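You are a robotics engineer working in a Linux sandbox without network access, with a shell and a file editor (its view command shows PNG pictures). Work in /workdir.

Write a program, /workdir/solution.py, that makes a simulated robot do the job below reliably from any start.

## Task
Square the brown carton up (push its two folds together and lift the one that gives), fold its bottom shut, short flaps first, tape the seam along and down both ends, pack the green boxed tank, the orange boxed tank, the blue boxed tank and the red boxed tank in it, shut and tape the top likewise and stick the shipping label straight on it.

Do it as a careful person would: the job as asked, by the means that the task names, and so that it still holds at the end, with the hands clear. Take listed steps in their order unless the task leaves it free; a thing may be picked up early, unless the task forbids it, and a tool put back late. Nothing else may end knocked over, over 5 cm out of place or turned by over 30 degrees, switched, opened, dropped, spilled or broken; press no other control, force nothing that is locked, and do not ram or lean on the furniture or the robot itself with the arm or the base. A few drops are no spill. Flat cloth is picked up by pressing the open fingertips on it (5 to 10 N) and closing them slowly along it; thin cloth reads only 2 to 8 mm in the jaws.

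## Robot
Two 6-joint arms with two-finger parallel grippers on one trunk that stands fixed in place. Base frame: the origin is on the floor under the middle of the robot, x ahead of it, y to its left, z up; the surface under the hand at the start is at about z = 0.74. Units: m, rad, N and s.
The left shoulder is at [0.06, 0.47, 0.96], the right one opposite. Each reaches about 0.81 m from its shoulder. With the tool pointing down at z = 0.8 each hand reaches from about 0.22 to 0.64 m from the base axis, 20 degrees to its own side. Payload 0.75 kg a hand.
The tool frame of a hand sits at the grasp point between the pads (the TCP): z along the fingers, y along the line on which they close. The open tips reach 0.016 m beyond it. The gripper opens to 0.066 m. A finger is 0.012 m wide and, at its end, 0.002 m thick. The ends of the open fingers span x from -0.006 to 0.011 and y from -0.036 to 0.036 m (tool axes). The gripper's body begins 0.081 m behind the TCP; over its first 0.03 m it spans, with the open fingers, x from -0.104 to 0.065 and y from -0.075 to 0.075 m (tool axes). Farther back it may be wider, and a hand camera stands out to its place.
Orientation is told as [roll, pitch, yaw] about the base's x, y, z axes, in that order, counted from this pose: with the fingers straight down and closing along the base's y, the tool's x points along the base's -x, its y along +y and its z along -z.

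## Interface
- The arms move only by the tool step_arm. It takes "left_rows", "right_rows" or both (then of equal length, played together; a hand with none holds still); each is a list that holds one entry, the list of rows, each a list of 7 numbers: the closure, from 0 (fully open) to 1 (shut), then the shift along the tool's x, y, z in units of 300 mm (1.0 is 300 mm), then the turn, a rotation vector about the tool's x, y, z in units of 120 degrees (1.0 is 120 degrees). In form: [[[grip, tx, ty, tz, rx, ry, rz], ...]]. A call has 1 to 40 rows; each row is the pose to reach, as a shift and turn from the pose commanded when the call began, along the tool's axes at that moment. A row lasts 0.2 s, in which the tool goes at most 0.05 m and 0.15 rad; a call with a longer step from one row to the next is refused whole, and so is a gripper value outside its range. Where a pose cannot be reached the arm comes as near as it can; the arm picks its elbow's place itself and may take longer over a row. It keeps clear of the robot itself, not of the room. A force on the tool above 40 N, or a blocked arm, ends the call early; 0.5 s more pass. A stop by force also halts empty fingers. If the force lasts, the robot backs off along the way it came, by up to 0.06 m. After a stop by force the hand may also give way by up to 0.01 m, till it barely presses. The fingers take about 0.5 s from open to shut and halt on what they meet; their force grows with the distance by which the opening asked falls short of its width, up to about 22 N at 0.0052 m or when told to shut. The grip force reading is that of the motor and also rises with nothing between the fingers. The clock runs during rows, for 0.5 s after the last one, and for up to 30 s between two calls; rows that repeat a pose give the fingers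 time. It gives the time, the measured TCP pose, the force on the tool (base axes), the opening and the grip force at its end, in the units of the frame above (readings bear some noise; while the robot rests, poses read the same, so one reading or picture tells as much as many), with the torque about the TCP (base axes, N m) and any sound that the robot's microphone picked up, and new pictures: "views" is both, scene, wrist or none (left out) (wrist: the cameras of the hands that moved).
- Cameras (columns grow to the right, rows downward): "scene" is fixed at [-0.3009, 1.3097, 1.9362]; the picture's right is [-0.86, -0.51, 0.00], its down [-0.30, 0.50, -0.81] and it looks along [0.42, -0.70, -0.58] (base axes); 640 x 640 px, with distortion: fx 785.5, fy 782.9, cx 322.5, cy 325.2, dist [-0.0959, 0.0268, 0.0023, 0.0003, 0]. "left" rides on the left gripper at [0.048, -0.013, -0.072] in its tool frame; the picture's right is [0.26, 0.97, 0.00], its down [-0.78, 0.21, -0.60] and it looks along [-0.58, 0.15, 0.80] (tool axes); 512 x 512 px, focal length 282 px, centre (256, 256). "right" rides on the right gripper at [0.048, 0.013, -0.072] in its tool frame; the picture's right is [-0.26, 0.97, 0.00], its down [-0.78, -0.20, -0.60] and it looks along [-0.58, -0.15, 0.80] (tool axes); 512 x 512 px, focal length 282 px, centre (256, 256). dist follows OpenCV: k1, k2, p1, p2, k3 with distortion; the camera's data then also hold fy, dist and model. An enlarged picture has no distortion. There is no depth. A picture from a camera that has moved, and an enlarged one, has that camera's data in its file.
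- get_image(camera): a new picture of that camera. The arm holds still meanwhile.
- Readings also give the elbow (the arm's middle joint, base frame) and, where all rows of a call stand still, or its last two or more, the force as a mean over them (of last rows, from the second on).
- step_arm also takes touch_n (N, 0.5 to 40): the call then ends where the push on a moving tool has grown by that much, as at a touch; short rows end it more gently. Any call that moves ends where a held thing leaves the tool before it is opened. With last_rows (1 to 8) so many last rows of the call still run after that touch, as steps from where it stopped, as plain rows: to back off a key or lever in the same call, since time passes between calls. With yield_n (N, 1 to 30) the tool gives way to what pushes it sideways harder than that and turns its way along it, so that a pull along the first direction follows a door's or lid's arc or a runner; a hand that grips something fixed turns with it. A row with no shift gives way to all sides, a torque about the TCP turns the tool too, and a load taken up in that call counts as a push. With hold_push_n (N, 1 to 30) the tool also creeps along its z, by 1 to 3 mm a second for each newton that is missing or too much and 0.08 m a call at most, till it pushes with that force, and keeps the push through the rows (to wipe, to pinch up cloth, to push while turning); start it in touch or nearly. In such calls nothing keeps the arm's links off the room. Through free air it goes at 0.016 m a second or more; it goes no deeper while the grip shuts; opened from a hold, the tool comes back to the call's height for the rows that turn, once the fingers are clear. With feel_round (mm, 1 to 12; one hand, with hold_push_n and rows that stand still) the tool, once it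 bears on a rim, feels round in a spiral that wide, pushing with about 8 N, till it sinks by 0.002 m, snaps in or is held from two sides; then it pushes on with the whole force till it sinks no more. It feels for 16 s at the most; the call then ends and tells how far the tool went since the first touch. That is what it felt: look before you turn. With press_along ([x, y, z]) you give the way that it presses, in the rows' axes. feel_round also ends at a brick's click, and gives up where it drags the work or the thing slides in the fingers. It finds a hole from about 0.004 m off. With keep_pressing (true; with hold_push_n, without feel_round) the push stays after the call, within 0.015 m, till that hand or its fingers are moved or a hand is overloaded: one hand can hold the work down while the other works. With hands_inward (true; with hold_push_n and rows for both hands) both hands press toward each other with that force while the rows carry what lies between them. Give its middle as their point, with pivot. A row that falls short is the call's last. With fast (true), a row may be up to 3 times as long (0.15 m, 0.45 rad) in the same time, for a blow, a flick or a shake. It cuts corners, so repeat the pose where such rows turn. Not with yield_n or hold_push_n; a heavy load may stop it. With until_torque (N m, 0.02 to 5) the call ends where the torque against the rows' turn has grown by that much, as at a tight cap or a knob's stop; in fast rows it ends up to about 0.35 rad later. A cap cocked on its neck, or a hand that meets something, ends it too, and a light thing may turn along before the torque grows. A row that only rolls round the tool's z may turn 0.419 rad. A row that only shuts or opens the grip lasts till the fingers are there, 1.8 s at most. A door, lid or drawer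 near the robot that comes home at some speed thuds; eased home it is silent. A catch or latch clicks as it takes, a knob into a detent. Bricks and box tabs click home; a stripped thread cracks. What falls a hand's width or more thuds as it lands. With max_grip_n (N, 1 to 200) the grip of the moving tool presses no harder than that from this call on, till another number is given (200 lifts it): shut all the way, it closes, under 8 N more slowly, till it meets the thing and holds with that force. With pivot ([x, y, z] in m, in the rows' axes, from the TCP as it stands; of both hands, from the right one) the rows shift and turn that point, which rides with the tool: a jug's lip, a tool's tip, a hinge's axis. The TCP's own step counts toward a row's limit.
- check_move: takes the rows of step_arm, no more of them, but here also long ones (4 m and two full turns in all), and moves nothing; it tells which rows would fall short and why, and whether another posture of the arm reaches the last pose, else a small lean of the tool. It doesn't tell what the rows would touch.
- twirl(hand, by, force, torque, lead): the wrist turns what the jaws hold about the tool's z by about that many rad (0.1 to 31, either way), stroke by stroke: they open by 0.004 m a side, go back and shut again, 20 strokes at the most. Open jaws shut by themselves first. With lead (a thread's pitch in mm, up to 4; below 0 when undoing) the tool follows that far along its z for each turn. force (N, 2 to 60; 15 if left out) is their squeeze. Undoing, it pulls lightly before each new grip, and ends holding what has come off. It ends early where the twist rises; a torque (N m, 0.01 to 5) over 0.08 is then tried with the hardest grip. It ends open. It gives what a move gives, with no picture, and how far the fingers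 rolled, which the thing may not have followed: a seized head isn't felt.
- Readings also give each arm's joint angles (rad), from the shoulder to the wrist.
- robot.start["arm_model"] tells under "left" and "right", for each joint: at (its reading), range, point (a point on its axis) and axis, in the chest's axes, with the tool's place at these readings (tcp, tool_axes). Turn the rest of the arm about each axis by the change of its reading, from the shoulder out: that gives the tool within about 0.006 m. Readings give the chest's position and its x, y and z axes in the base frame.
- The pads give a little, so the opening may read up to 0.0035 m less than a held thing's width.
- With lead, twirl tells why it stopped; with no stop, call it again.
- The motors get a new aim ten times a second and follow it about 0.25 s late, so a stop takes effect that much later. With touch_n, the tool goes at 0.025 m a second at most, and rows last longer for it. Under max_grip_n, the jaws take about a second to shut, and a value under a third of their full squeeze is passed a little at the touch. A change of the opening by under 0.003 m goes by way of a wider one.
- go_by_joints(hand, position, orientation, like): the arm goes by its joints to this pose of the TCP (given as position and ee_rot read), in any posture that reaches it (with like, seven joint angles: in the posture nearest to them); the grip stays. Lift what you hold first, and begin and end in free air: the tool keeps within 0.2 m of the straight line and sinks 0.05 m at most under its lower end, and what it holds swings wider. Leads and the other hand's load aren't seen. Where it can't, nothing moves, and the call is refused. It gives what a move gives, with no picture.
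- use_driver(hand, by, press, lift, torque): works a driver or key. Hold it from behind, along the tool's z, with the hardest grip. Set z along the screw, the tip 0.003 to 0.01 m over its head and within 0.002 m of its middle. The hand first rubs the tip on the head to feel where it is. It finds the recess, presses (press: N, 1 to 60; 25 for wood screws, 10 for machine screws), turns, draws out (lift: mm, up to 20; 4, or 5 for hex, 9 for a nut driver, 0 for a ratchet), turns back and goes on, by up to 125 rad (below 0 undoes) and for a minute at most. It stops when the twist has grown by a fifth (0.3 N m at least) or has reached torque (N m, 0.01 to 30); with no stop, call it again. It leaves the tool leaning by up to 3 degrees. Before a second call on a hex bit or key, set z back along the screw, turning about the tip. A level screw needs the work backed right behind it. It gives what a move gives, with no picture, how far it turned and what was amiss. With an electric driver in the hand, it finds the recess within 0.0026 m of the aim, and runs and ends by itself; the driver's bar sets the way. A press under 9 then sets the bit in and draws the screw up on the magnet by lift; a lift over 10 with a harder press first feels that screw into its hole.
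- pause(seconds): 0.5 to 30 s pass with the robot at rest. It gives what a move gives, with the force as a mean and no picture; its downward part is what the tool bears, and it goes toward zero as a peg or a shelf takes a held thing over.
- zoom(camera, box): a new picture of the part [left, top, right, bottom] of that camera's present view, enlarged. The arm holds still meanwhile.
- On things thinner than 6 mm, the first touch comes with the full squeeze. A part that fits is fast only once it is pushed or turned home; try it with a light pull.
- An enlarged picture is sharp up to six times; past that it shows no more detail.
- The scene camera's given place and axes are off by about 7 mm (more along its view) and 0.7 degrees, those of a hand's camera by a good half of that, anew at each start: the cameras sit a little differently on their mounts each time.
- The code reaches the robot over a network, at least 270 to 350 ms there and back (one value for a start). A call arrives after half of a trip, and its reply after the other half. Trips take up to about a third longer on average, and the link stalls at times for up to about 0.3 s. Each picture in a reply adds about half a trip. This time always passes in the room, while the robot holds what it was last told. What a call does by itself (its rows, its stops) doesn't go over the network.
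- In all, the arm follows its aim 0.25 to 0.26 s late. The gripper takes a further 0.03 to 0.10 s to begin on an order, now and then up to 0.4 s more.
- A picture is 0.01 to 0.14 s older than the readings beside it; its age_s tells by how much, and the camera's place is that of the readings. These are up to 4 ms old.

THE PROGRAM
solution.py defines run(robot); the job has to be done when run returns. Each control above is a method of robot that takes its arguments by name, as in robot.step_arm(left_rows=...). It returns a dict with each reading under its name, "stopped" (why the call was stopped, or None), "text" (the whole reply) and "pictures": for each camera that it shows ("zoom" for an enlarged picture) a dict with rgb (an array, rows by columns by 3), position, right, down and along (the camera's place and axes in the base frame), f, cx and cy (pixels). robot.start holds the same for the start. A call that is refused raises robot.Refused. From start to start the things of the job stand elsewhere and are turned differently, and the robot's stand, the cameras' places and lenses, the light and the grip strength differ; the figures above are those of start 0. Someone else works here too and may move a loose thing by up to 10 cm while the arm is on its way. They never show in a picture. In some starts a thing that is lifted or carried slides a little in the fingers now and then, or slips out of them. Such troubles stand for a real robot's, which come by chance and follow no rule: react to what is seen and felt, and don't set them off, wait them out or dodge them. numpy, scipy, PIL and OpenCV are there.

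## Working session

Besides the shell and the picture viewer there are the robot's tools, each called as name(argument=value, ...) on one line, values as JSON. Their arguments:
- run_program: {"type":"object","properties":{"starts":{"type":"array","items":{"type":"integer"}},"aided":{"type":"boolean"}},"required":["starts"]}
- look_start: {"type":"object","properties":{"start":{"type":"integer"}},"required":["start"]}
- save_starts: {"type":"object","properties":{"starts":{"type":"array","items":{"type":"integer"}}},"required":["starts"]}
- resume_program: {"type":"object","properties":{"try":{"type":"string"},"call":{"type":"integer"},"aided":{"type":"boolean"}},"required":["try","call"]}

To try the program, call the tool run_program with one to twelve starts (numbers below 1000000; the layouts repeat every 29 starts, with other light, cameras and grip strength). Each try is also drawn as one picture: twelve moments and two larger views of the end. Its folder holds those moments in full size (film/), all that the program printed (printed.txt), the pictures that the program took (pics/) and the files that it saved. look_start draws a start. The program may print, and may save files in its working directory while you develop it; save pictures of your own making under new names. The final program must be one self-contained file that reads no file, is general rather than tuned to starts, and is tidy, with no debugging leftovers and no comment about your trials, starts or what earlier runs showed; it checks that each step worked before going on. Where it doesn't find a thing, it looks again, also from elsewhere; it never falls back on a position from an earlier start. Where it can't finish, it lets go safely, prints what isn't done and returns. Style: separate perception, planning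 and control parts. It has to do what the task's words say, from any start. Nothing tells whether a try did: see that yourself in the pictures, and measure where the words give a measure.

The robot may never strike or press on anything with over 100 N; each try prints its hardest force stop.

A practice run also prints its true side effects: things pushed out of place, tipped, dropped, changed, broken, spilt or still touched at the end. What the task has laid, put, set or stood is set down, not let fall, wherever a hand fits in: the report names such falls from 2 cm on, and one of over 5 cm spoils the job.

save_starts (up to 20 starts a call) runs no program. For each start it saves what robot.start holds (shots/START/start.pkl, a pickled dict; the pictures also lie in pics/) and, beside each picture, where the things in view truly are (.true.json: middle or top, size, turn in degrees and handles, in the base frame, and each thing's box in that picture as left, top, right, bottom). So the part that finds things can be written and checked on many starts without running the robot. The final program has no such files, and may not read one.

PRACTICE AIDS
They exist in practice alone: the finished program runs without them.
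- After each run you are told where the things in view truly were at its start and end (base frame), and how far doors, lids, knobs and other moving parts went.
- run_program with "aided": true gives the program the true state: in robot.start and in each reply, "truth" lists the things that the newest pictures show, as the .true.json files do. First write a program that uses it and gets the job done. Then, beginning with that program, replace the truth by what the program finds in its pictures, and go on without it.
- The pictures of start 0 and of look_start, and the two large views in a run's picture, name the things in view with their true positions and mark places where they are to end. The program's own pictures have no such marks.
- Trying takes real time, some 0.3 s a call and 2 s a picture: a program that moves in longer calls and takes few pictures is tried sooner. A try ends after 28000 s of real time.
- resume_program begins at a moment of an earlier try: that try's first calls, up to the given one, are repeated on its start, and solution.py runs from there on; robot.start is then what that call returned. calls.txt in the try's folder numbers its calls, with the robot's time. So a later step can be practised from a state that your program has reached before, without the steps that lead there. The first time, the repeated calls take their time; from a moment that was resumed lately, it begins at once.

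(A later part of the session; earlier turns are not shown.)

```bash
cd /workdir && cat src/5_plans.py src/6_control.py
```

```text
# ======================================================================
# Planning: the hands' poses on the things (angles in degrees)
# ======================================================================

WORK_SPOT = (0.42, -0.04, 138)     # x, y and the seam's azimuth at which both hands reach all flaps
TURN_SPOT = (0.405, -0.05, 168)
PACK_SPOT = (0.405, -0.015, 175)
PARKED = {hand: forward(hand, np.array([10 * side, -20, 100, 0, 90, 0]) * DEG) for hand, side in SIDE.items()}


def spot(place, height):
    x, y, azimuth = place
    return pose((x, y, height), turn(EZ * (azimuth - 90) * DEG))


def paths(steps):
    """From a list of poses by hand to lists by hand."""
    return {hand: [step[hand] for step in steps] for hand in steps[0]}


def inward(to_left, force):
    return {hand: -side * force * to_left for hand, side in SIDE.items()}


def on_flat(frame, ys, zs, right_dip=80):
    """Both hands steep on the middle line of the lying carton, with the inner edges of their tips at these y and z."""
    return {"left": frame @ tip_at((0, ys[0], zs[0]), pointing(-90, 72, 180), 1),
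            "right": frame @ tip_at((0, ys[1], zs[1]), pointing(90, right_dip), -1)}


def lifting_fold(frame, heights, angle, slack=0.0):
    """The left hand stops the lower fold while the right one has the other fold raised to this angle."""
    y, z = -0.118 - slack - 0.163 * cos(angle) - BOARD * sin(angle), 0.161 * sin(angle) - 0.004
    return on_flat(frame, (0.135, y), (heights[0], heights[1] + z), 76)


def diagonal(angle):
    """Length of the line between the two folds of the carton opened so far, and its angle with a long wall."""
    along, across = LONG + SHORT * cos(angle), SHORT * sin(angle)
    return np.hypot(along, across), np.arctan2(across, along) / DEG


def cradles(frame, middle, angle, slope, dips, gaps, backs=(0, 0)):
    """Each hand has one fold between its open fingertips; the line between the folds has this middle and slope."""
    span, inner = diagonal(angle)
    tools = {}
    for (hand, side), dip, gap, back in zip(SIDE.items(), dips, gaps, backs):
        upper, lower = (angle - inner + slope, inner - slope)[::side]
        over, under = np.tan(min(89, upper + dip) * DEG), np.tan(max(0, lower - dip) * DEG)
        fold = middle + side * (span / 2 + BOARD + back) * np.array([0, cos(slope), -sin(slope)])
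        rotation, depth = pointing(-90 * side, dip, -90 * side), gap / (over + under)
        upward = rotation[:, 1] * np.sign(rotation[2, 1])
        tools[hand] = frame @ tip_at(fold + depth * rotation[:, 2] + (gap / 2 - depth * under) * upward, rotation)
    return tools


def lying_cradles(frame, angle, backs=(0, 0)):
    span, inner = diagonal(angle)
    middle = np.array([0, 0.13 - span / 2 * cos(inner), 0.001 + span / 2 * sin(inner)])
    return cradles(frame, middle, angle, inner, (58, 70), (FULL_OPENING,) * 2, backs)


def rocked_cradles(frame, angle, dip, gaps):
    """The carton rests on its lower corner with both folds at one height."""
    return cradles(frame, np.array([0, -0.08, 0.008 + LONG * sin(diagonal(angle)[1])]), angle, 0, (dip, dip), gaps)


def rolled_cradles(frame, angle, roll, height, gaps):
    """The carton hangs by its folds, rolled about the line between them."""
    middle = np.array([-0.03 * roll / 90, -0.08, height])
    rolling, leaning = about(apply(frame, middle), frame[:3, 1] * roll * DEG), about(TIP, -EY * 20 * DEG * sin(roll))
    return {hand: rolling @ tool @ leaning for hand, tool in cradles(frame, middle, angle, 0, [15 * cos(roll)] * 2, gaps).items()}


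def standing_cradles(middle, angle, azimuth, gap, back=0.0):
    """The carton stands on end; the line between its folds has this azimuth."""
    half = (LONG * heading((azimuth - angle / 2) * DEG) + SHORT * heading((azimuth + angle / 2) * DEG)) / 2
    half += (back + BOARD / sin(angle / 2) - gap / 2 / np.tan(angle / 2 * DEG)) * heading(azimuth * DEG)
    return {hand: tip_at(middle + side * half, pointing(azimuth - 90 - 90 * side, 20, 180)) for hand, side in SIDE.items()}


def roomy_place(frame, edge, blocks):
    """Where near its present place the flat carton leaves most room for the hands at its folds."""
    centres = [[(x, y, 0) for x in np.linspace(-0.13, 0.13, 9) for y in (0.128, 0, -0.288)]]
    radii = [np.zeros(27)]
    for tools in (on_flat(np.eye(4), (0.135, -0.297), (0, 0)), lying_cradles(np.eye(4), 25, (0.012, 0.02))):
        for hand, tool in tools.items():
            spheres = hand_spheres(hand, FULL_OPENING)
            centres.append(apply(tool, spheres[:, :3]))
            radii.append(spheres[:, 3])
    centres, radii = np.vstack(centres), np.concatenate(radii)
    options = np.array([(x, frame[1, 3] + y, yaw) for x in np.arange(max(edge + 0.11, 0.4), 0.5, 0.01)
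                        for y in np.arange(-0.08, 0.061, 0.005) for yaw in (-0.1, -0.05, 0, 0.05, 0.1)])
    places = [pose((x, y, TABLE), turn(yaw * EZ)) for x, y, yaw in options]
    gaps = gaps_to(np.array([apply(place, centres) for place in places]), radii, blocks, (np.full((1, 3), 9.0), 0))
    cost = np.abs(options - (0.44, frame[1, 3], 0)) @ (0.05, 0.02, 0.04) - np.minimum(gaps.min(axis=1), 0.015)
    return places[cost.argmin()]


def wall_holds(frame, along, dips, out=0.0, height=0.005, roll=0):
    """The fingertips on the two long walls of the standing carton."""
    return {hand: frame @ tip_at((side * (OUTSIDE[0] + out), along, height), pointing(90 + 90 * side, dip, roll), -cos(roll))
            for (hand, side), dip in zip(SIDE.items(), dips)}


def plan_shift(start, end):
    """Where along the walls to hold the carton, and the hands' dips at both ends, to slide it between two places."""
    def best(along):
        dips, worst = [], 0.25
        for frame in (start, end):
            options = [[(comfort(hand, [wall_holds(frame, along, (dip, dip), out)[hand] for out in (0.02, 0)]), dip)
                        for dip in range(42, 67, 4) if abs(postures(hand, wall_holds(frame, along, (dip, dip))[hand])[0][0][3]) < 2]
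                       for hand in HANDS]
            chosen = [max(own, default=(-1, 58)) for own in options]
            dips.append([dip for _, dip in chosen])
            worst = min(worst, *[ease for ease, _ in chosen])
        return worst - along, along, np.array(dips)
    return max(map(best, (0, 0.025, 0.05, 0.07)), key=lambda option: option[0])[1:]


def on_short_flaps(rim, angle, lift=0.0):
    """The left fingertips on the near short flap and the right ones on the far one, bent so far."""
    tools = {}
    for hand, side in SIDE.items():
        radius = np.interp(angle, (45, 126), (0.055, 0.046)) if side > 0 else 0.056
        rotation = pointing(-90, 48) if side > 0 else pointing(0, np.interp(angle, (0, 85), (62, 78)))
        off = 0.0055 + lift
        place = (0.0025 * (1 - side), side * (LONG / 2 - radius * sin(angle) + off * cos(angle)), radius * cos(angle) + off * sin(angle))
        tools[hand] = rim @ tip_at(place, rotation)
    return tools


def over_seam(rim, x, z, dip=78):
    """The right hand steep over the middle of the carton."""
    return rim @ tip_at((x, 0, z), pointing(0, dip))


def by_long_flap(hand, rim, x, z, dip):
    """A hand reaching in flat over the long wall on its own side."""
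    side = SIDE[hand]
    return rim @ tip_at((side * x, 0.05 if side > 0 else -0.02, z), pointing(190 if side > 0 else 22, dip, 180), -1)


def on_long_edge(hand, rim, angle, lift=0.0):
    """The underside of the shut fingers bears on the edge of a long flap that is bent so far."""
    return by_long_flap(hand, rim, 0.062 - 0.081 * sin(angle), np.interp(angle, (10, 40, 50), (0.001, 0.001, 0.0065))
                        + 0.081 * cos(angle) + lift, np.interp(angle, (0, 40, 90), (6, 10, 21)))


def on_long_face(rim, angle, lift=0.0):
    """The left fingertips on the face of their long flap."""
    off = 0.004 + lift
    return by_long_flap("left", rim, SHORT / 2 - 0.05 * sin(angle) + off * cos(angle), 0.0035 + 0.05 * cos(angle) + off * sin(angle), 32)


def holding_down(top, x, y, z, dip=60, azimuth=-90):
    """The left fingertips on the shut carton."""
    return top @ tip_at((x, y, z), pointing(azimuth, dip), 1)


GUN_GRIP = tip_at((-0.04, -0.0185, -0.013), pointing(0, 56, 180))
STRAIGHT_WRIST = np.array([8, -5, 105, 0, 0, 0]) * DEG


def gun_rotation(azimuth, handle):
    """The upright gun, set to run along an azimuth with its handle so far above that direction."""
    ahead = heading(azimuth * DEG)
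    return axes(np.cross(EZ, ahead), x=-(cos(handle) * ahead + sin(handle) * EZ))


def gun_on(top, y, z, handle):
    """The gun with its roller in the plane of the seam."""
    rotation = gun_rotation(90, handle)
    return top @ pose((0, y, z) - rotation @ ROLLER, rotation)


def gun_raising(lying):
    """Poses of the gun as it is rolled upright, its nose on the table, so that it doesn't sag in the jaws."""
    hull = np.vstack([drum(ROLLER, ROLLER_RADIUS, (-0.029, 0.027)), drum(ROLL, ROLL_RADIUS, (-0.026, 0.025)),
                      box((-0.041, -0.034, -0.029), (0, 0.021, -0.027))])
    upright, poses = pose(rotation=gun_rotation(180, 80)), [lying]
    for share in np.linspace(0, 1, 11):
        rotation = blend(lying, upright, share)[:3, :3]
        frame = pose(apply(lying, GUN_GRIP[:3, 3]) - rotation @ GUN_GRIP[:3, 3] + (0.06 * share, 0.02 + 0.02 * share, 0), rotation)
        frame[2, 3] += TABLE + 0.001 - apply(frame, hull)[:, 2].min() + 0.2 * max(0, share - 0.65)
        poses.append(frame)
    return poses


def tank_grip(lean=28, skew=0):
    """The tool in a tank's frame: leaning along it, so that the hand fits between the long flaps."""
    return tip_at((0.027, 0, TANK[2] / 2 - 0.016), pointing(skew, 90 - lean))


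def plan_tank_grasp(tank, blocks):
    """The tank's frame, turned the way in which the left hand takes it best, and the grip."""
    def merit(frame, lean, skew):
        tools = [shifted(frame @ tank_grip(lean, skew), z * EZ) for z in (0.07, 0)]
        return (min(comfort("left", tools), 0.2) + 10 * min(clearance("left", tools, FULL_OPENING, blocks), 0.005)
                - 0.006 * (abs(lean - 28) + abs(skew)))
    options = [(tank @ pose(rotation=turn(half * np.pi * EZ)), lean, skew)
               for half in (0, 1) for lean in (28, 22, 16, 34) for skew in (0, -8, 8, -15, 15)]
    frame, lean, skew = max(options, key=lambda option: merit(*option))
    return frame @ tank_grip(lean, skew), tank_grip(lean)


def tank_in(carton, y, height):
    """A tank across the upright carton, so high over its floor."""
    return carton @ pose((-0.01, y, TANK[2] / 2 - SHORT_HINGE + height), turn(np.pi * EZ))


def pinch(label, x, z, pitch, swing):
    """The right jaws at the free end of a label, one over the other."""
    return label @ pose((x, 0, z), turn(EY * pitch * DEG)) @ tip_at(np.zeros(3), pointing(swing, 0, -90))


def label_place(top):
    return top @ pose((-0.0415, 0, 0), turn(EZ * 90 * DEG))


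def plan_pinch(label, place, blocks):
    """The swing and pitch with which the right hand both takes the label and lays it best."""
    def merit(swing, pitch):
        taking = [pinch(label, x, z, pitch, swing) for x, z in ((-0.075, 0), (-0.045, 0), (-0.06, 0.1))]
        laying = [pinch(place, -0.04, z, tilt, swing) for z, tilt in ((0.09, 15), (0.007, 28))]
        return (min(comfort("right", taking), comfort("right", laying), 0.2) - 0.004 * (pitch - 25) - 0.001 * abs(swing + 35)
                + 10 * min(clearance("right", taking[:2], 0.016, blocks), 0.008))
    return max(((swing, pitch) for swing in range(-65, 11, 10) for pitch in (25, 30, 35, 40)), key=lambda option: merit(*option))


# ======================================================================
# Control: the arms
# ======================================================================

STIFFNESS = np.array([62, 240, 210, 78, 37, 12.0])               # N m / rad
SAG_STIFFNESS = np.array([43, 380, 330, 60, 150, 30])            # the same, against the arm's own weight
FRICTION_PLAY = np.array([0.003, 0.011, 0.009, 0.001, 0.0, 0.003])  # rad by which friction holds a joint back
LINK_MASSES = ((1, 0.79, (0.02, 0, 0.2)), (2, 0.73, (0, 0, 0.186)), (5, 0.72, (-0.008, 0, 0.1)))
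ROW_TIME, ROW_SHIFT, ROW_TURN, ROW_JOINT, CALL_ROWS = 0.2, 0.0495, 0.148, 0.3, 40


class Trouble(Exception):
    """A step can't be done."""


def joint_torques(frames, point, force, last=5):
    """Joint torques caused by a force at a point of link `last`."""
    torques = np.zeros(6)
    for j in range(last + 1):
        torques[j] = np.cross(point - frames[j][:3, 3], force) @ (frames[j][:3, :3] @ JOINT_AXIS[j])
    return torques


class Arm:
    """One arm: what it reads, where it truly is, and what to command to get it somewhere."""

    def __init__(self, hand, reply):
        self.hand = hand
        self.zero = np.zeros(6)             # true minus read joint angles
        self.mount = CAMERA_MOUNT[hand]
        self.gain = np.ones(3)              # undoes the colour cast of its camera
        self.play = FRICTION_PLAY.copy()
        self.side = np.zeros(6)             # the way each joint moved last
        self.trim = np.zeros(6)             # learnt correction of the command
        self.load = (0.0, np.zeros(3))      # mass held and its centre in the tool frame
        self.cargo = np.zeros((0, 4))       # spheres that cover what it holds
        self.push = np.zeros(3)             # force that the tool is to exert
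        self.opening = FULL_OPENING
        self.read(reply)
        self.aim = self.q.copy()
        self.command = forward(hand, self.reading)
        self.unsure = True                  # the commanded pose is only an estimate

    def read(self, reply):
        self.reading = joints_from_reading(self.hand, reply[self.hand + "_joint angles"])
        self.width = reply[self.hand + "_width"]
        self.force = np.array(reply[self.hand + "_ft_force"])

    def recalibrate(self, zero, mount):
        self.aim, self.zero, self.mount = self.aim + zero - self.zero, zero, mount

    def carry(self, grip=np.eye(4), spheres=np.zeros((0, 4)), mass=0.0, centre=np.zeros(3)):
        """Note what the hand holds; `grip` is the tool's pose in that thing's frame."""
        self.load = mass, apply(inverse(grip), centre)
        self.cargo = np.c_[apply(inverse(grip), spheres[:, :3]), spheres[:, 3]]

    @property
    def q(self):
        return self.reading + self.zero

    @property
    def tool(self):
        return forward(self.hand, self.q)

    @property
    def goal(self):
        return forward(self.hand, self.aim)

    @property
    def tip(self):
        return apply(self.tool, TIP)

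    def spheres(self, qs):
        return arm_spheres(self.hand, qs, np.vstack([hand_spheres(self.hand, self.width), self.cargo]))

    def command_for(self, q, side, push):
        frames = link_frames(self.hand, q)
        own = sum(joint_torques(frames, apply(frames[link], centre), -9.81 * mass * EZ, link)
                  for link, mass, centre in LINK_MASSES)
        outer = joint_torques(frames, apply(frames[-1], self.load[1]), 9.81 * self.load[0] * EZ)
        outer += joint_torques(frames, frames[-1][:3, 3], push)
        return forward(self.hand, q - self.zero - own / SAG_STIFFNESS + outer / STIFFNESS + side * self.play + self.trim)

    def rows_for(self, tools, push):
        """(joint aim, friction side, command) for each wanted tool pose."""
        q, side, rows = self.aim, self.side, []
        for tool in tools:
            after, spare = nearest_posture(self.hand, tool, q)
            if spare < -0.004 or joint_room(after) < 0:
                raise Trouble(f"the {self.hand} hand can't reach where it has to go")
            side = np.clip(side + (after - q) / 0.002, -1, 1)
            q = after
            rows.append((q, side, self.command_for(q, side, push)))
        return rows

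    def encode(self, rows):
        back, closure = inverse(self.command), float(1 - self.opening / FULL_OPENING)
        steps = [back @ command for _, _, command in rows]
        return [[closure, *(step[:3, 3] / 0.3).tolist(), *(turn_vector(step[:3, :3]) / (120 * DEG)).tolist()]
                for step in steps]

    def cut_short(self, rows, why):
        """Take over the commanded pose that the robot has set after a call that ended early."""
        corners = [self.command] + [command for _, _, command in rows]
        self.command = here = forward(self.hand, self.reading)
        if "left the tool" in why:
            self.command = self.command_for(self.q, np.zeros(6), self.push / 2)
        elif "row's line" in why:
            line = [blend(a, b, share) for a, b in zip(corners, corners[1:]) for share in np.linspace(0, 1, 11)]
            self.command = min(line, key=lambda command: np.linalg.norm(command[:3, 3] - here[:3, 3]))
        self.aim, self.unsure = self.q, True


class Rig:
    """Both arms and the cameras."""

    def __init__(self, robot):
        self.robot = robot
        self.arms = {hand: Arm(hand, robot.start) for hand in HANDS}
        self.slips = 0
        self.sounds = ""

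    def __getitem__(self, hand):
        return self.arms[hand]

    def take(self, reply):
        for arm in self.arms.values():
            arm.read(reply)
        self.sounds += str(reply.get("heard") or "")
        return reply

    def wait(self, seconds):
        self.take(self.robot.pause(seconds=seconds))

    def beside(self, hand):
        other = self[OTHER[hand]]
        centres, radii = other.spheres([other.q])
        return centres[0], radii

    def picture(self, hand):
        return Picture(self.robot.get_image(camera=hand)["pictures"][hand], self[hand], self.beside(hand))

    def set_jaws(self, **openings):
        if any(self[hand].opening != width for hand, width in openings.items()):
            self.move({}, opening=openings)

    def jump(self, hand, tool, like=None):
        """Go by the joints; afterwards the commanded pose is known exactly."""
        arm = self[hand]
        q = postures(hand, tool)[0][0] if like is None else nearest_posture(hand, tool, like)[0]
        arm.trim, arm.push = np.zeros(6), np.zeros(3)
        side = np.clip(arm.side + (q - arm.aim) / 0.002, -1, 1)
        command = arm.command_for(q, side, arm.push)
        self.take(self.robot.go_by_joints(hand=hand, position=command[:3, 3].tolist(),
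                                          orientation=rotation_to_reading(command[:3, :3]),
                                          like=joints_to_reading(hand, q)))
        arm.aim, arm.side, arm.command, arm.unsure = q, side, command, False

    def sync(self, *hands):
        """In free air, make sure of the commanded poses."""
        for arm in map(self.arms.get, hands):
            if arm.unsure:
                self.jump(arm.hand, arm.goal, like=arm.aim)

    def travel(self, hand, tool, blocks, **options):
        """Take a hand to a pose round the blocks and the other arm."""
        self.sync(hand)
        arm, beside = self[hand], self.beside(hand)
        both, spare = postures(hand, tool)
        end = both[int(arm.aim[4] < 0)]
        corners = None if spare < -0.004 else plan_travel(arm.aim, end, lambda qs: gaps_to(*arm.spheres(qs), blocks, beside))
        if corners is None:
            raise Trouble(f"there is no free way for the {hand} hand")
        self.move({hand: joint_path(hand, corners)}, **{"speed": 0.24, "spin": 0.72, "push": {hand: 0 * EZ}, **options})

    def flip_wrist(self, hand, straight, blocks):
        """Bend the wrist to its other side, by way of a posture in which it is straight."""
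        bend = 0.3 * np.sign(self[hand].aim[4]) * np.eye(6)[4]
        self.travel(hand, forward(hand, straight + bend), blocks)
        self.move({hand: joint_path(hand, [straight + bend, straight - bend])})

    def move(self, paths, speed=0.2, spin=0.65, opening=None, push=None, rest=0, **options):
        """Lead the hands through their lists of tool poses, in step. Returns why it stopped, or None."""
        paths = {hand: [path] if isinstance(path, np.ndarray) else list(path) for hand, path in paths.items()}
        for hand, width in (opening or {}).items():
            self[hand].opening = width
            paths.setdefault(hand, [self[hand].goal] * max(map(len, paths.values()), default=1))
        tools = sample_paths({hand: [self[hand].goal] + path for hand, path in paths.items()}, speed, spin)
        rows = {}
        for hand, path in tools.items():
            arm = self[hand]
            wanted = np.asarray((push or {}).get(hand, arm.push), float)
            rows[hand] = arm.rows_for(path, wanted)
            rows[hand] += rows[hand][-1:] * rest
            arm.push = wanted
        return self.play(rows, options)

    def split(self, rows):
        """Cut rows that are longer than the robot takes."""
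        out = {hand: [] for hand in rows}
        last = {hand: (self[hand].aim, None, self[hand].command) for hand in rows}
        for step in zip(*rows.values()):
            step = dict(zip(rows, step))
            gaps = np.array([(*apart(last[hand][2], row[2]), np.abs(row[0] - last[hand][0]).max()) for hand, row in step.items()])
            parts = int((gaps / [ROW_SHIFT, ROW_TURN, ROW_JOINT]).max()) + 1
            for hand, (q, side, command) in step.items():
                before, _, commanded = last[hand]
                out[hand] += [(before + share * (q - before), side, blend(commanded, command, share))
                              for share in np.linspace(0, 1, parts + 1)[1:]]
            last = step
        return out

    def play(self, rows, options):
        """Send rows, call by call. A slip of what is held is noted, and the rows go on."""
        while any(rows.values()):
            rows = self.split(rows)
            part = {hand: all_rows[:CALL_ROWS] for hand, all_rows in rows.items()}
            arguments = {hand + "_rows": [self[hand].encode(some)] for hand, some in part.items()}
            reply = self.take(self.robot.step_arm(**arguments, **options))
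            stopped, done = reply["stopped"], CALL_ROWS
            for hand, some in part.items():
                if stopped or "out of reach" in reply["text"]:
                    self[hand].cut_short(some, stopped or "")
                else:
                    self[hand].aim, self[hand].side, self[hand].command = some[-1]
            if "out of reach" in reply["text"]:
                raise Trouble("a hand can't reach where it has to go")
            if stopped and "left the tool" in stopped:
                self.slips += 1
                done = int(re.search(r"row (\d+)|$", stopped).group(1) or CALL_ROWS)
            elif stopped and "touch_n" in options:
                return stopped
            elif stopped:
                raise Trouble(stopped)
            rows = {hand: all_rows[done:] or all_rows[-1:] * bool(stopped) for hand, all_rows in rows.items()}
        return None

    def push(self, forces, rest=2):
        self.move({hand: self[hand].goal for hand in forces}, push=forces, rest=rest)

    def shift(self, offsets, **options):
        self.move({hand: shifted(self[hand].goal, offset) for hand, offset in offsets.items()}, **options)

    def squeeze(self, force):
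        """Let the robot itself press both hands toward each other."""
        still = {hand + "_rows": [[[1 - arm.opening / FULL_OPENING, 0, 0, 0, 0, 0, 0]] * 14] for hand, arm in self.arms.items()}
        self.take(self.robot.step_arm(**still, hold_push_n=force, hands_inward=True))
        for arm in self.arms.values():
            arm.unsure = True

    def feel(self, hands, way, most, step=0.0015, lag=0.002, point=TIP):
        """Step along `way` till each hand's point is held up; returns where that is, for those that met something."""
        met = {}
        for _ in range(int(most / step)):
            self.shift({hand: step * way for hand in hands if hand not in met})
            for arm in map(self.arms.get, hands):
                if (apply(arm.goal, point) - apply(arm.tool, point)) @ way > lag:
                    met.setdefault(arm.hand, apply(arm.tool, point))
            if len(met) == len(hands):
                break
        return met

    def settle(self, *hands, within=0.0012, tries=3):
        """In free air, bring the hands onto their goals by the readings."""
        for _ in range(tries):
            off = [hand for hand in hands if apart(self[hand].tool, self[hand].goal)[0] > within]
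            if not off:
                return
            for arm in map(self.arms.get, off):
                short = arm.aim - arm.q
                arm.trim = arm.trim + short
                arm.side = np.where(np.abs(short) > 0.002, np.sign(short), arm.side)
            self.move({hand: self[hand].goal for hand in off})


def sample_paths(paths, speed, spin):
    """One pose a row for each hand, at an even pace along paths with equally many corners."""
    times = [0.0]
    for k in range(1, len(next(iter(paths.values())))):
        gaps = np.array([apart(path[k - 1], path[k]) for path in paths.values()])
        times.append(times[-1] + (gaps / [speed, spin]).max() + 1e-6)
    count = int(np.ceil(times[-1] / ROW_TIME))
    places = np.interp(np.linspace(0, times[-1], count + 1)[1:], times, np.arange(len(times)))
    legs = np.minimum(places.astype(int), len(times) - 2)
    return {hand: [blend(path[k], path[k + 1], place - k) for k, place in zip(legs, places)]
            for hand, path in paths.items()}
```

```bash
cd /workdir && cat src/7_job.py
```

```text
# ======================================================================
# Control: the steps of the job
# ======================================================================

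SURVEY_VIEWS = np.array([(120, 45, 0.38, -100), (-10, 40, 0.37, 0), (10, 40, 0.4, -150), (40, 40, 0.4, -130),
                         (55, 40, 0.4, 90), (100, 40, 0.36, 90)])
NO_PUSH = {hand: np.zeros(3) for hand in HANDS}
OPEN, SHUT, AJAR = np.zeros(4), np.full(4, 90 * DEG), np.array([50, 90, 50, 90]) * DEG    # the flaps of one end


class Bench:
    """The robot with what it knows of the things on the table, and its ways of looking for them."""

    def __init__(self, robot):
        self.rig = Rig(robot)
        self.edge = 0.24
        self.places = {}
        self.obstacles = {"unknown": block((0.2, -0.6, TABLE), (0.8, 0.55, TABLE + 0.06))}

    def note(self, name, frame, extent=None):
        self.places[name] = frame
        self.obstacles[name] = block(*(extent or EXTENTS[name]), frame)

    def note_carton(self, frame, parts):
        corners = np.vstack([part for _, part in parts])
        self.note("carton", frame, (corners.min(axis=0), corners.max(axis=0)))

    def blocks(self, *without):
        return furniture(self.edge) + [obstacle for name, obstacle in self.obstacles.items() if name not in without]

    def travel(self, tools, *without, **options):
        for hand, tool in tools.items():
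            self.rig.travel(hand, tool, self.blocks(*without), **options)

    def park(self, *hands):
        self.travel({hand: PARKED[hand] for hand in hands})

    def look(self, hands, target, dip, distance, aside=0, azimuth=None, spin=0):
        """Pictures of a target; each hand looks from its own side, or so many degrees aside of that."""
        there = []
        for hand in hands:
            away = np.subtract(target, SHOULDER[hand])
            wish = (np.arctan2(away[1], away[0]) / DEG + aside if azimuth is None else azimuth, dip, distance, spin)
            tool = vantage(hand, np.array(target), np.array(wish), self.blocks(), self.rig.beside(hand))
            if tool is not None:
                self.travel({hand: tool}, rest=1)
                there.append(hand)
        return [self.rig.picture(hand) for hand in there]

    def find(self, name, model, hands, dip, distance, middle=np.zeros(3), **options):
        """Look for a thing round its last known place, from one side after another."""
        near, pictures = self.places[name], []
        for aside, further in ((0, 0), (30, 0.06), (-30, 0.06), (0, 0.14)):
            pictures = pictures[-2:] + self.look(hands, apply(near, middle), dip, distance + further, aside)
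            seen = locate(model, near, pictures, radius=0.13 + further, **options)
            if seen.good:
                return seen
        raise Trouble(f"the {name} {'tank ' * (name in TANK_PAINTS)}isn't to be seen")

    def find_lying_carton(self, angle):
        seen = self.find("carton", lying_parts, HANDS, 45, 0.4, np.array([0, -0.08, 0.02]), form=[angle * DEG], unsure=[0.2])
        self.note_carton(seen.frame, lying_parts(seen.form))
        return seen.frame, seen.form[0] / DEG

    def find_carton(self, upper, lower, hands=HANDS):
        """The standing carton, whose flaps are about as given."""
        loose = 0.15 * (upper < 1.5)
        seen = self.find("carton", carton_parts, hands, 38, 0.42, form=np.r_[0, upper, lower], unsure=np.r_[0.1, loose, 0.03 * (lower < 1.5)])
        self.note_carton(seen.frame, carton_parts(seen.form))
        return seen

    def survey(self):
        """Calibrate the arms on the flat carton and find all things."""
        rig, middle, pictures = self.rig, np.array([0.44, -0.04, TABLE]), []
        areas = {"left": pose((0.46, 0.3, TABLE + TANK[2] / 2)), "right": pose((0.53, -0.4, TABLE + GUN_HEIGHT))}
        wide = {}
        self.park("right")
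        for hand, side in SIDE.items():
            own = [picture for azimuth, dip, distance, spin in SURVEY_VIEWS
                   for picture in self.look([hand], middle, dip, distance, azimuth=-side * azimuth, spin=-side * spin)]
            rig[hand].gain = colour_gain([picture.raw for picture in own])
            wide[hand] = [picture for aside in (-25, 25) for picture in self.look([hand], areas[hand][:3, 3], 55, 0.38, aside)]
            pictures += own
            self.park(hand)
        calibrate(rig.arms, pictures, {}, [40])
        things = {"carton": (flat_parts(()), next(search(flat_parts(()), pose(middle + 0.08 * EY), 0.15, 0.5, pictures)))}
        things = {"carton": (flat_parts(()), calibrate(rig.arms, pictures, things, [40, 18])[0]["carton"])}
        wanted = [(paint, tank_parts(paint), "left", areas["left"], {"swing": 1.47}) for paint in TANK_PAINTS]
        wanted += [("gun", gun_parts, "right", areas["right"], {}),
                   ("label", label_parts, "right", pose((0.6, -0.48, TABLE + LABEL_HEIGHT)), {"context": feeder_parts})]
        for picture in wide["left"] + wide["right"]:
            picture.develop()
        for name, model, hand, near, options in wanted:
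            self.places[name], seen = near, locate(model, near, wide[hand], radius=0.2, **options)
            seen = seen if seen.good else self.find(name, model, [hand], 55, 0.36, **options)
            things[name] = model(())[::2], seen.frame
        frames, agreeing = calibrate(rig.arms, pictures + wide["left"] + wide["right"], things, [10, 6])
        if min(agreeing.values()) < 7:
            raise Trouble("the arms can't be calibrated on what the cameras show")
        self.edge, self.obstacles = table_edge(pictures), {}
        self.note_carton(frames.pop("carton"), flat_parts(()))
        for name, frame in frames.items():
            self.note(name, frame)


def slide_flat_carton(bench):
    """Drag the flat carton to where there is room at both of its folds."""
    rig, start = bench.rig, bench.places["carton"]
    end = roomy_place(start, bench.edge, bench.blocks("carton")[1:])
    if np.all(np.less(apart(start, end), (0.008, 0.04))):
        return
    ys, tops = (0.07, -0.2), np.array([0.007, 0.009])
    bench.travel(on_flat(start, ys, tops + 0.03))
    rig.move(on_flat(start, ys, tops), speed=0.03)
    rig.push({hand: -5 * EZ for hand in HANDS})
    rig.move(paths([on_flat(blend(start, end, share), ys, tops) for share in (0.5, 1)]), speed=0.04, spin=0.2)
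    rig.move(on_flat(end, ys, tops + 0.04), speed=0.06, push=NO_PUSH)
    bench.note_carton(end, flat_parts(()))


def lift_fold(bench, frame, force):
    """Push the two folds together till one gives, raise that one and let it sink to where it stays."""
    rig, along, ys = bench.rig, frame[:3, 1], (0.135, -0.297)
    bench.travel(on_flat(frame, ys, (0.05, 0.05)))
    rig.move(on_flat(frame, ys, (0.004, 0.004)), speed=0.06)
    rig.settle(*HANDS)
    met = rig.feel(HANDS, -EZ, 0.014)
    heights = np.array([apply(inverse(frame), met[hand])[2] - 0.0012 if hand in met else 0 for hand in HANDS])
    rig.move(on_flat(frame, ys, heights + (0.0005, 0.0025)))
    rig.move(on_flat(frame, (0.135, -0.276), heights + (0.0005, 0.0025)), speed=0.03)
    rig.push(inward(along, 8), rest=0)
    rig.move(on_flat(frame, (0.135, -0.276), heights + (0.0005, 0.02)), speed=0.03)
    rig.squeeze(force)
    rig.squeeze(7)
    for first, last, push in ((8, 25, 9), (25, 75, 2)):
        rig.move(paths([lifting_fold(frame, heights, angle) for angle in np.linspace(first, last, 6)[1:]]),
                 speed=0.06, push=inward(along, push))
    rig.move(paths([lifting_fold(frame, heights, angle, 0.004) for angle in range(70, 19, -10)]
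                   + [lifting_fold(frame, heights, 20, 0.02)]), speed=0.08, push=NO_PUSH)
    rig.shift({"left": 0.06 * EZ + 0.005 * along, "right": 0.04 * EZ})


def stand_up(bench, frame, angle):
    """Take the opened carton by its folds, stand it on its top flaps and bend it past square so that it stays square."""
    rig, along = bench.rig, frame[:3, 1]
    loose = lying_cradles(frame, angle + 3, (0.006, 0.02))
    bench.travel({hand: shifted(tool, 0.045 * EZ) for hand, tool in loose.items()})
    rig.move({hand: shifted(tool, 0.01 * EZ) for hand, tool in loose.items()})
    rig.move(loose, speed=0.02)
    rig.move(lying_cradles(frame, angle + 10), speed=0.04, push=inward(along, 4))
    for opened, dip, gaps in ((50, 50, (0.066, 0.06)), (68, 25, (0.05, 0.04)), (76, 15, (0.04, 0.04))):
        rig.move(rocked_cradles(frame, opened, dip, gaps), speed=0.08, spin=0.5, opening=dict(zip(HANDS, gaps)), push=inward(along, 3))
    rolling = ((78, 5, 0.19), (83, 30, 0.21), (90, 60, 0.21), (97, 90, 0.2), (101, 90, 0.132))
    rig.move(paths([rolled_cradles(frame, *step, gaps) for step in rolling]), speed=0.1, spin=0.6)
    start, azimuth = apply(frame, (-0.03, -0.08, 0.13)), 90 + yaw_of(frame) / DEG
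    end = np.array([WORK_SPOT[0] - 0.01, start[1] - 0.02, TABLE + 0.129])
    rig.move(paths([standing_cradles(start + share * (end - start), 100 + 10 * share, azimuth + share * (68 - azimuth), 0.03)
                    for share in (0.5, 1)]), speed=0.08, spin=0.45, opening=dict.fromkeys(HANDS, 0.03), push=inward(heading(68 * DEG), 2))
    rig.move(paths([standing_cradles(end, opened, 68, 0.025) for opened in np.linspace(110, 126, 4)]),
             speed=0.05, opening=dict.fromkeys(HANDS, 0.025))
    rig.move(paths([standing_cradles(end, opened, 68, 0.025) for opened in np.linspace(126, 70, 8)]
                   + [standing_cradles(end, 70, 68, 0.025, 0.02)]), speed=0.05, push=NO_PUSH)
    bench.note_carton(spot((*end[:2], 203), TABLE + LONG_HINGE + FLAP), carton_parts(np.zeros(9)))
    rig.set_jaws(left=FULL_OPENING, right=FULL_OPENING)


def shift_carton(bench, seen, place, force):
    """Slide the standing carton to a place between the fingertips."""
    rig, start, end = bench.rig, seen.frame, spot(place, seen.frame[2, 3])
    along, dips = plan_shift(start, end)
    rig.set_jaws(left=FULL_OPENING, right=FULL_OPENING)
    bench.travel(wall_holds(start, along, dips[0], 0.02))
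    rig.move(wall_holds(start, along, dips[0]), speed=0.04, push=inward(start[:3, 0], force))
    for shares in np.linspace(0, 1, 7)[1:].reshape(2, 3):
        rig.move(paths([wall_holds(blend(start, end, share), along, dips[0] + share * (dips[1] - dips[0]), height=0.007)
                        for share in shares]), speed=0.08, spin=0.4, push=inward(blend(start, end, shares[1])[:3, 0], force))
    rig.move(wall_holds(end, along, dips[1], height=0.003), push=inward(end[:3, 0], force))
    rig.move(wall_holds(end, along, dips[1], 0.02), speed=0.05, push=NO_PUSH)
    bench.note_carton(end, carton_parts(seen.form))


def bring_carton(bench, place, upper, lower, force=3):
    """Have the carton stand at a place; returns its sighting there."""
    for _ in range(4):
        seen = bench.find_carton(upper, lower)
        if np.all(np.less(apart(seen.frame, spot(place, seen.frame[2, 3])), (0.012, 5 * DEG))):
            return seen
        shift_carton(bench, seen, place, force)
    raise Trouble("the carton doesn't stay where it is put")


def square_up(bench):
    slide_flat_carton(bench)
    frame, angle = bench.find_lying_carton(2)
    for force in (26, 28, 30):
        if angle < 13:
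            lift_fold(bench, frame, force)
            bench.note_carton(frame, lying_parts([22 * DEG]))
            frame, angle = bench.find_lying_carton(20)
    if angle < 13:
        raise Trouble("neither fold gives")
    stand_up(bench, frame, angle)
    if abs(bring_carton(bench, WORK_SPOT, OPEN, OPEN).form[0]) > 12 * DEG:
        raise Trouble("the carton doesn't stay square")


def fold_flaps(bench):
    """Fold the upper flaps in: the short ones past level, and while the right hand holds them the long ones over them."""
    rig, rim = bench.rig, shifted(bench.places["carton"], SHORT_HINGE * EZ)
    rig.set_jaws(left=FULL_OPENING, right=0)
    bench.travel(on_short_flaps(rim, 0, 0.028))
    rig.move(paths([on_short_flaps(rim, *step) for step in ((0, 0.008), (20, 0.002), (45, 0))]), speed=0.05)
    rig.move(paths([on_short_flaps(rim, angle) for angle in (65, 85, 105, 126)]), speed=0.05, push={hand: -4 * EZ for hand in HANDS})
    rig.wait(7)
    away = {"left": rim @ tip_at((0, 0.131, 0.09), pointing(-90, 48)), "right": over_seam(rim, 0, 0.05)}
    rig.move(paths([on_short_flaps(rim, angle) for angle in (100, 70, 48)] + [away]), speed=0.08, push=NO_PUSH)
    rig.move({"left": shifted(away["left"], 0.04 * rim[:3, 1]), "right": over_seam(rim, 0, 0)}, opening={"left": 0})
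    rig.set_jaws(right=FULL_OPENING)
    rig.move({"right": over_seam(rim, -0.003, -0.034)}, speed=0.03, push={"right": -3 * EZ})
    bench.travel({"left": by_long_flap("left", rim, 0.11, 0.1, 10)})
    rig.move({"left": [by_long_flap("left", rim, 0.072, 0.092, 6)] + [on_long_edge("left", rim, angle) for angle in (3, 16)]}, speed=0.04)
    rig.move({"left": [on_long_edge("left", rim, angle) for angle in (31, 43)]}, speed=0.04, push={"left": -4 * EZ})
    rig.move({"right": [over_seam(rim, *step) for step in ((-0.008, -0.015), (-0.015, 0.01), (-0.025, 0.06, 75), (-0.04, 0.12, 70))]},
             speed=0.06, push={"right": 0 * EZ})
    rig.move({"left": [on_long_edge("left", rim, angle) for angle in (50, 60, 75, 90)]}, speed=0.05, opening={"right": 0})
    bench.travel({"right": by_long_flap("right", rim, 0.11, 0.1, 10)})
    rig.move({"left": [on_long_edge("left", rim, angle) for angle in (75, 60, 45)]
              + [on_long_edge("left", rim, 45, 0.01), on_long_face(rim, 45, 0.02)]}, speed=0.08, push={"left": 0 * EZ})
    rig.move({"left": [on_long_face(rim, angle) for angle in (45, 60, 75, 91)]}, speed=0.06, push={"left": -4 * EZ})
    rig.push({"left": -10 * EZ})
    rig.move({"right": [by_long_flap("right", rim, 0.072, 0.092, 6)] + [on_long_edge("right", rim, angle) for angle in (3, 16)]}, speed=0.04)
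    rig.move({"right": [on_long_edge("right", rim, angle) for angle in (31, 43, 50, 60, 75, 90)]}, speed=0.045, push={"right": -4 * EZ})
    rig.wait(6)
    heights = [rig[hand].tip[2] - rim[2, 3] for hand in HANDS]
    rig.move({"right": [on_long_edge("right", rim, angle) for angle in (75, 60, 45)] + [on_long_edge("right", rim, 45, 0.04)]},
             speed=0.08, push={"right": 0 * EZ})
    rig.move({"left": [on_long_face(rim, angle) for angle in (75, 60, 45)] + [on_long_face(rim, 45, 0.03)]}, speed=0.08, push={"left": 0 * EZ})
    rig.set_jaws(left=FULL_OPENING, right=FULL_OPENING)
    if max(heights) > 0.025:
        raise Trouble("the flaps don't go down")


def take_gun(bench):
    """Grip the tape gun by its handle and raise it; returns the poses that it went through."""
    rig = bench.rig
    rig.set_jaws(right=0.05)
    lying = bench.find("gun", gun_parts, ["right"], 62, 0.24).frame
    bench.note("gun", lying)
    rig.flip_wrist("right", STRAIGHT_WRIST, bench.blocks())
    bench.travel({"right": shifted(lying @ GUN_GRIP, 0.07 * EZ)})
    rig.picture("right")
    rig.move({"right": lying @ GUN_GRIP}, speed=0.06)
    rig.settle("right")
    rig.set_jaws(right=0)
    rig.picture("right")
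    raising = gun_raising(lying)
    rig["right"].carry(GUN_GRIP, GUN_SPHERES, GUN_MASS, GUN_CENTRE)
    rig.move({"right": [frame @ GUN_GRIP for frame in raising]}, speed=0.1, spin=0.5)
    del bench.obstacles["gun"]
    rig.flip_wrist("right", STRAIGHT_WRIST, bench.blocks())
    rig.picture("right")
    return raising


def put_gun_back(bench, raising):
    rig = bench.rig
    rig.flip_wrist("right", STRAIGHT_WRIST, bench.blocks())
    bench.travel({"right": raising[-1] @ GUN_GRIP})
    rig.move({"right": [frame @ GUN_GRIP for frame in raising[::-1]]}, speed=0.08, spin=0.5)
    rig["right"].carry()
    rig.move({"right": rig["right"].goal})
    rig.set_jaws(right=0.045)
    rig.shift({"right": 0.08 * EZ})
    bench.note("gun", raising[0])
    rig.flip_wrist("right", STRAIGHT_WRIST, bench.blocks())
    rig.set_jaws(right=FULL_OPENING)


def run_tape(bench, top):
    """Roll tape up the far end, along the seam and down the near end, and cut it."""
    rig, ahead = bench.rig, top[:3, 1]

    def roll(steps, push=None):
        rig.move({"right": [gun_on(top, *step) @ GUN_GRIP for step in steps]}, speed=0.04, push=None if push is None else {"right": push})

    def surface(way, step, lag):
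        rig.settle("right")
        met = rig.feel(["right"], way, 0.025, step, lag, apply(inverse(GUN_GRIP), ROLLER))
        if not met:
            raise Trouble("the roller doesn't meet the carton")
        return apply(inverse(top), met["right"])

    bench.travel({"right": gun_on(top, -0.18, -0.05, 138) @ GUN_GRIP, "left": holding_down(top, -0.003, 0.075, 0.07)})
    rig.move({"left": holding_down(top, -0.003, 0.075, 0.025)}, speed=0.05)
    rig.move({"left": holding_down(top, 0, 0.075, 0)}, speed=0.03, opening={"left": 0.04}, push={"left": -14 * EZ})
    roll([(-0.146, -0.052, 138)])
    far = surface(ahead, 0.003, 0.004)[1]
    roll([(far, -0.052, 138)], 5 * ahead)
    for z in (-0.03, -0.015, 0):
        roll([(far, z, 138)])
    roll([(far, 0.015, 135), (-0.13, 0.022, 120)], 2 * ahead)
    roll([(-0.117, 0.017, 100)], 0 * EZ)
    level = surface(-EZ, 0.0015, 0.002)[2]
    for y, handle in ((-0.11, 95), (-0.08, 90), (-0.05, 90), (-0.02, 90)):
        roll([(y, level, handle)], -7 * EZ)
    rig.move({"left": holding_down(top, 0, 0.075, 0.04)}, speed=0.05, push={"left": 0 * EZ}, opening={"left": FULL_OPENING})
    bench.travel({"left": holding_down(top, 0.062, 0.025, 0.025, 50, -160)}, "carton")
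    rig.move({"left": holding_down(top, 0.062, 0.025, 0, 50, -160)}, speed=0.03, push={"left": -12 * EZ})
    for y, handle in ((0.02, 85), (0.06, 80), (0.1, 65), (0.122, 52)):
        roll([(y, level, handle)])
    roll([(0.137, level, 42), (0.147, -0.006, 28)], 0 * EZ)
    near = surface(-ahead, 0.003, 0.004)[1]
    for z in (-0.008, -0.02, -0.035, -0.052):
        roll([(near, z, 28)], -5 * ahead)
    roll([(0.14, -0.055, 45), (0.142, -0.055, 60), (0.15, -0.055, 80)], 0 * EZ)
    roll([(0.2, -0.055, 60), (0.24, -0.055, 60)])
    rig.shift({"left": 0.05 * EZ}, push={"left": 0 * EZ})


def tape_seam(bench, lower, force):
    seen = bring_carton(bench, WORK_SPOT, AJAR, lower, force)
    top = shifted(seen.frame, OUTSIDE[2] * EZ)
    raising = take_gun(bench)
    run_tape(bench, top)
    bench.note_carton(seen.frame, carton_parts(np.r_[0, SHUT, lower]))
    bench.park("left")
    put_gun_back(bench, raising)


def shut_bottom(bench):
    fold_flaps(bench)


def tape_bottom(bench):
    tape_seam(bench, OPEN, 3)


def turn_over(bench):
    """Lift the carton between the fingertips and turn it end over end onto its taped bottom."""
    rig, start = bench.rig, bring_carton(bench, TURN_SPOT, SHUT, OPEN).frame
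    end, dips = spot(PACK_SPOT, TABLE + OUTSIDE[2]), np.array([42, 50])

    def holds(frame, rise, tilt, roll=0, out=0.0):
        spin = about(apply(frame, rise * EZ), frame[:3, 0] * roll * DEG)
        return {hand: spin @ frame @ tip_at((side * (OUTSIDE[0] + out + 0.005 * sin(abs(dip))), 0, rise), pointing(90 + 90 * side, dip, 180))
                for (hand, side), dip in zip(SIDE.items(), tilt * dips * cos(roll))}

    rig.set_jaws(left=FULL_OPENING, right=0.012)
    bench.travel(holds(start, -0.011, 1, out=0.02))
    rig.move(holds(start, -0.011, 1), speed=0.04, push=inward(start[:3, 0], 3))
    rig.push(inward(start[:3, 0], 8))
    rig.move(paths([holds(start, rise, tilt) for rise, tilt in ((0.02, 1), (0.06, 0.6), (0.1, 0.2))]), speed=0.06, spin=0.3)
    rig.move(paths([holds(start, 0.1, 0.2, roll) for roll in range(10, 181, 10)]), speed=0.06, spin=0.5)
    high = shifted(start, 0.089 * EZ)
    rig.move(paths([holds(blend(high, end, share), 0.011, min(1, 0.2 + share), 180) for share in np.linspace(0.1, 1, 10)]),
             speed=0.06, spin=0.3)
    rig.move(holds(end, 0.009, 1, 180, 0.02), speed=0.05, push=NO_PUSH)
    bench.note_carton(end, carton_parts(np.r_[0, OPEN, SHUT]))
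    rig.set_jaws(right=FULL_OPENING)
    bring_carton(bench, PACK_SPOT, OPEN, SHUT)


def take_tank(bench, paint):
    """Take a tank with the left hand and lift it; returns the grip."""
    rig = bench.rig
    rig.set_jaws(left=FULL_OPENING)
    for _ in range(6):
        tool, grip = plan_tank_grasp(bench.places[paint], bench.blocks(paint)[1:])
        bench.travel({"left": shifted(tool, 0.07 * EZ)}, rest=1)
        seen = locate(tank_parts(paint), bench.places[paint], [rig.picture("left")], swing=1.47)
        seen = seen if seen.good else bench.find(paint, tank_parts(paint), ["left"], 52, 0.28, swing=1.47)
        motion = seen.frame @ inverse(bench.places[paint])
        moved = np.any(np.greater(apart(seen.frame, bench.places[paint]), (0.012, 0.1)))
        bench.note(paint, seen.frame)
        if moved:
            continue
        tool = motion @ tool
        rig.move({"left": shifted(tool, 0.025 * EZ)}, speed=0.08)
        rig.settle("left")
        rig.move({"left": tool}, speed=0.04)
        rig.set_jaws(left=0)
        rig["left"].carry(grip, TANK_SPHERES, 0.1)
        rig.shift({"left": 0.06 * EZ}, speed=0.08)
        if rig["left"].width > 0.035:
            del bench.obstacles[paint]
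            return grip
        rig["left"].carry()
        rig.set_jaws(left=FULL_OPENING)
    raise Trouble(f"the {paint} tank can't be taken")


def pack(bench):
    """Stand the tanks side by side across the carton, the outer ones pushed to its ends."""
    rig, carton = bench.rig, bench.places["carton"]
    bench.park("right")
    order = sorted(TANK_PAINTS, key=lambda paint: bench.places[paint][1, 3])
    for paint, y, outer in zip(TANK_PAINTS, (-0.043, 0.043, -0.034, 0.031), (True, True, False, False)):
        grip = take_tank(bench, paint)
        tool = tank_in(carton, y, 0.001) @ grip
        bench.travel({"left": about(apply(tool, TIP) + 0.21 * EZ, carton[:3, 1] * 12 * DEG) @ shifted(tool, 0.21 * EZ)})
        rig.picture("left")
        rig.move({"left": [shifted(tool, 0.11 * EZ), shifted(tool, 0.05 * EZ)]}, speed=0.08)
        rig.settle("left")
        rig.move({"left": tool}, speed=0.04)
        rig["left"].carry()
        rig.set_jaws(left=0.058)
        rig.shift({"left": 0.03 * EZ}, speed=0.06)
        if outer:
            side = np.sign(y)
            rig.move({"left": [tank_in(carton, side * place, height) @ tank_grip()
                               for place, height in ((-0.035, 0.03), (-0.035, 0), (0.03, 0), (0.022, 0.01))]},
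                     speed=0.06, opening={"left": FULL_OPENING})
        rig.move({"left": [tank_in(carton, 0, 0.11) @ tank_grip(), tank_in(carton, 0, 0.19) @ tank_grip(40)]}, speed=0.12)
        rig.picture("left")


def shut_top(bench):
    bring_carton(bench, WORK_SPOT, OPEN, SHUT, 8)
    fold_flaps(bench)


def tape_top(bench):
    tape_seam(bench, SHUT, 8)


def stick_label(bench):
    rig = bench.rig
    top = shifted(bring_carton(bench, WORK_SPOT, SHUT, SHUT, 8).frame, OUTSIDE[2] * EZ)
    label = bench.find("label", label_parts, ["right"], 60, 0.18, context=feeder_parts).frame
    bench.note("label", label)
    place = label_place(top)
    swing, pitch = plan_pinch(label, place, bench.blocks("label", "carton"))
    rig.set_jaws(right=0.016)
    bench.travel({"right": pinch(label, -0.075, 0, pitch, swing)})
    rig.settle("right")
    rig.picture("right")
    rig.move({"right": pinch(label, -0.045, 0, pitch, swing)}, speed=0.03)
    rig.settle("right")
    rig.set_jaws(right=0)
    rig.move({"right": [pinch(label, x, z, pitch, swing) for x, z in ((-0.05, 0.02), (-0.06, 0.06), (-0.07, 0.14))]}, speed=0.05)
    rig["right"].carry(pinch(np.eye(4), -0.045, 0, 0, swing), LABEL_SPHERES)
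    bench.travel({"right": pinch(place, -0.03, 0.09, 15, swing)})
    rig.picture("right")
    rig.picture("left")
    rig.settle("right")
    rig.move({"right": [pinch(place, *step, swing) for step in ((-0.032, 0.05, 15), (-0.044, 0.025, 20), (-0.048, 0.007, 28))]}, speed=0.03)
    rig["right"].carry()

    def press(y):
        rig.move({"left": [holding_down(top, -0.0415, y, z) for z in (0.012, 0)]}, speed=0.04)
        rig.push({"left": -8 * EZ})

    rig.set_jaws(left=0.04)
    bench.travel({"left": holding_down(top, -0.0415, 0.04, 0.03)})
    for y in (0.045, 0.015, -0.01, -0.03, -0.048):
        press(y)
        if y == 0.015:
            rig.set_jaws(right=0.006)
            rig.move({"right": pinch(place, -0.08, 0.009, 28, swing)}, speed=0.02)
            rig.move({"right": pinch(place, -0.14, 0.06, 28, swing)})
        rig.shift({"left": 0.015 * EZ}, push={"left": 0 * EZ})
    rig.shift({"left": 0.04 * EZ})
    rig.set_jaws(left=FULL_OPENING, right=FULL_OPENING)
    bench.find_carton(SHUT, SHUT)


STEPS = (("finding the things", Bench.survey), ("squaring the carton up", square_up), ("folding the bottom shut", shut_bottom),
         ("taping the bottom", tape_bottom), ("turning the carton over", turn_over), ("packing the tanks", pack),
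         ("folding the top shut", shut_top), ("taping the top", tape_top), ("sticking the label on", stick_label))


def run(robot):
    bench = Bench(robot)
    for done, (_, step) in enumerate(STEPS):
        try:
            step(bench)
        except (Trouble, robot.Refused) as trouble:
            print(f"Stopped: {trouble}. Not done: {', '.join(name for name, _ in STEPS[done:])}.")
            break
```

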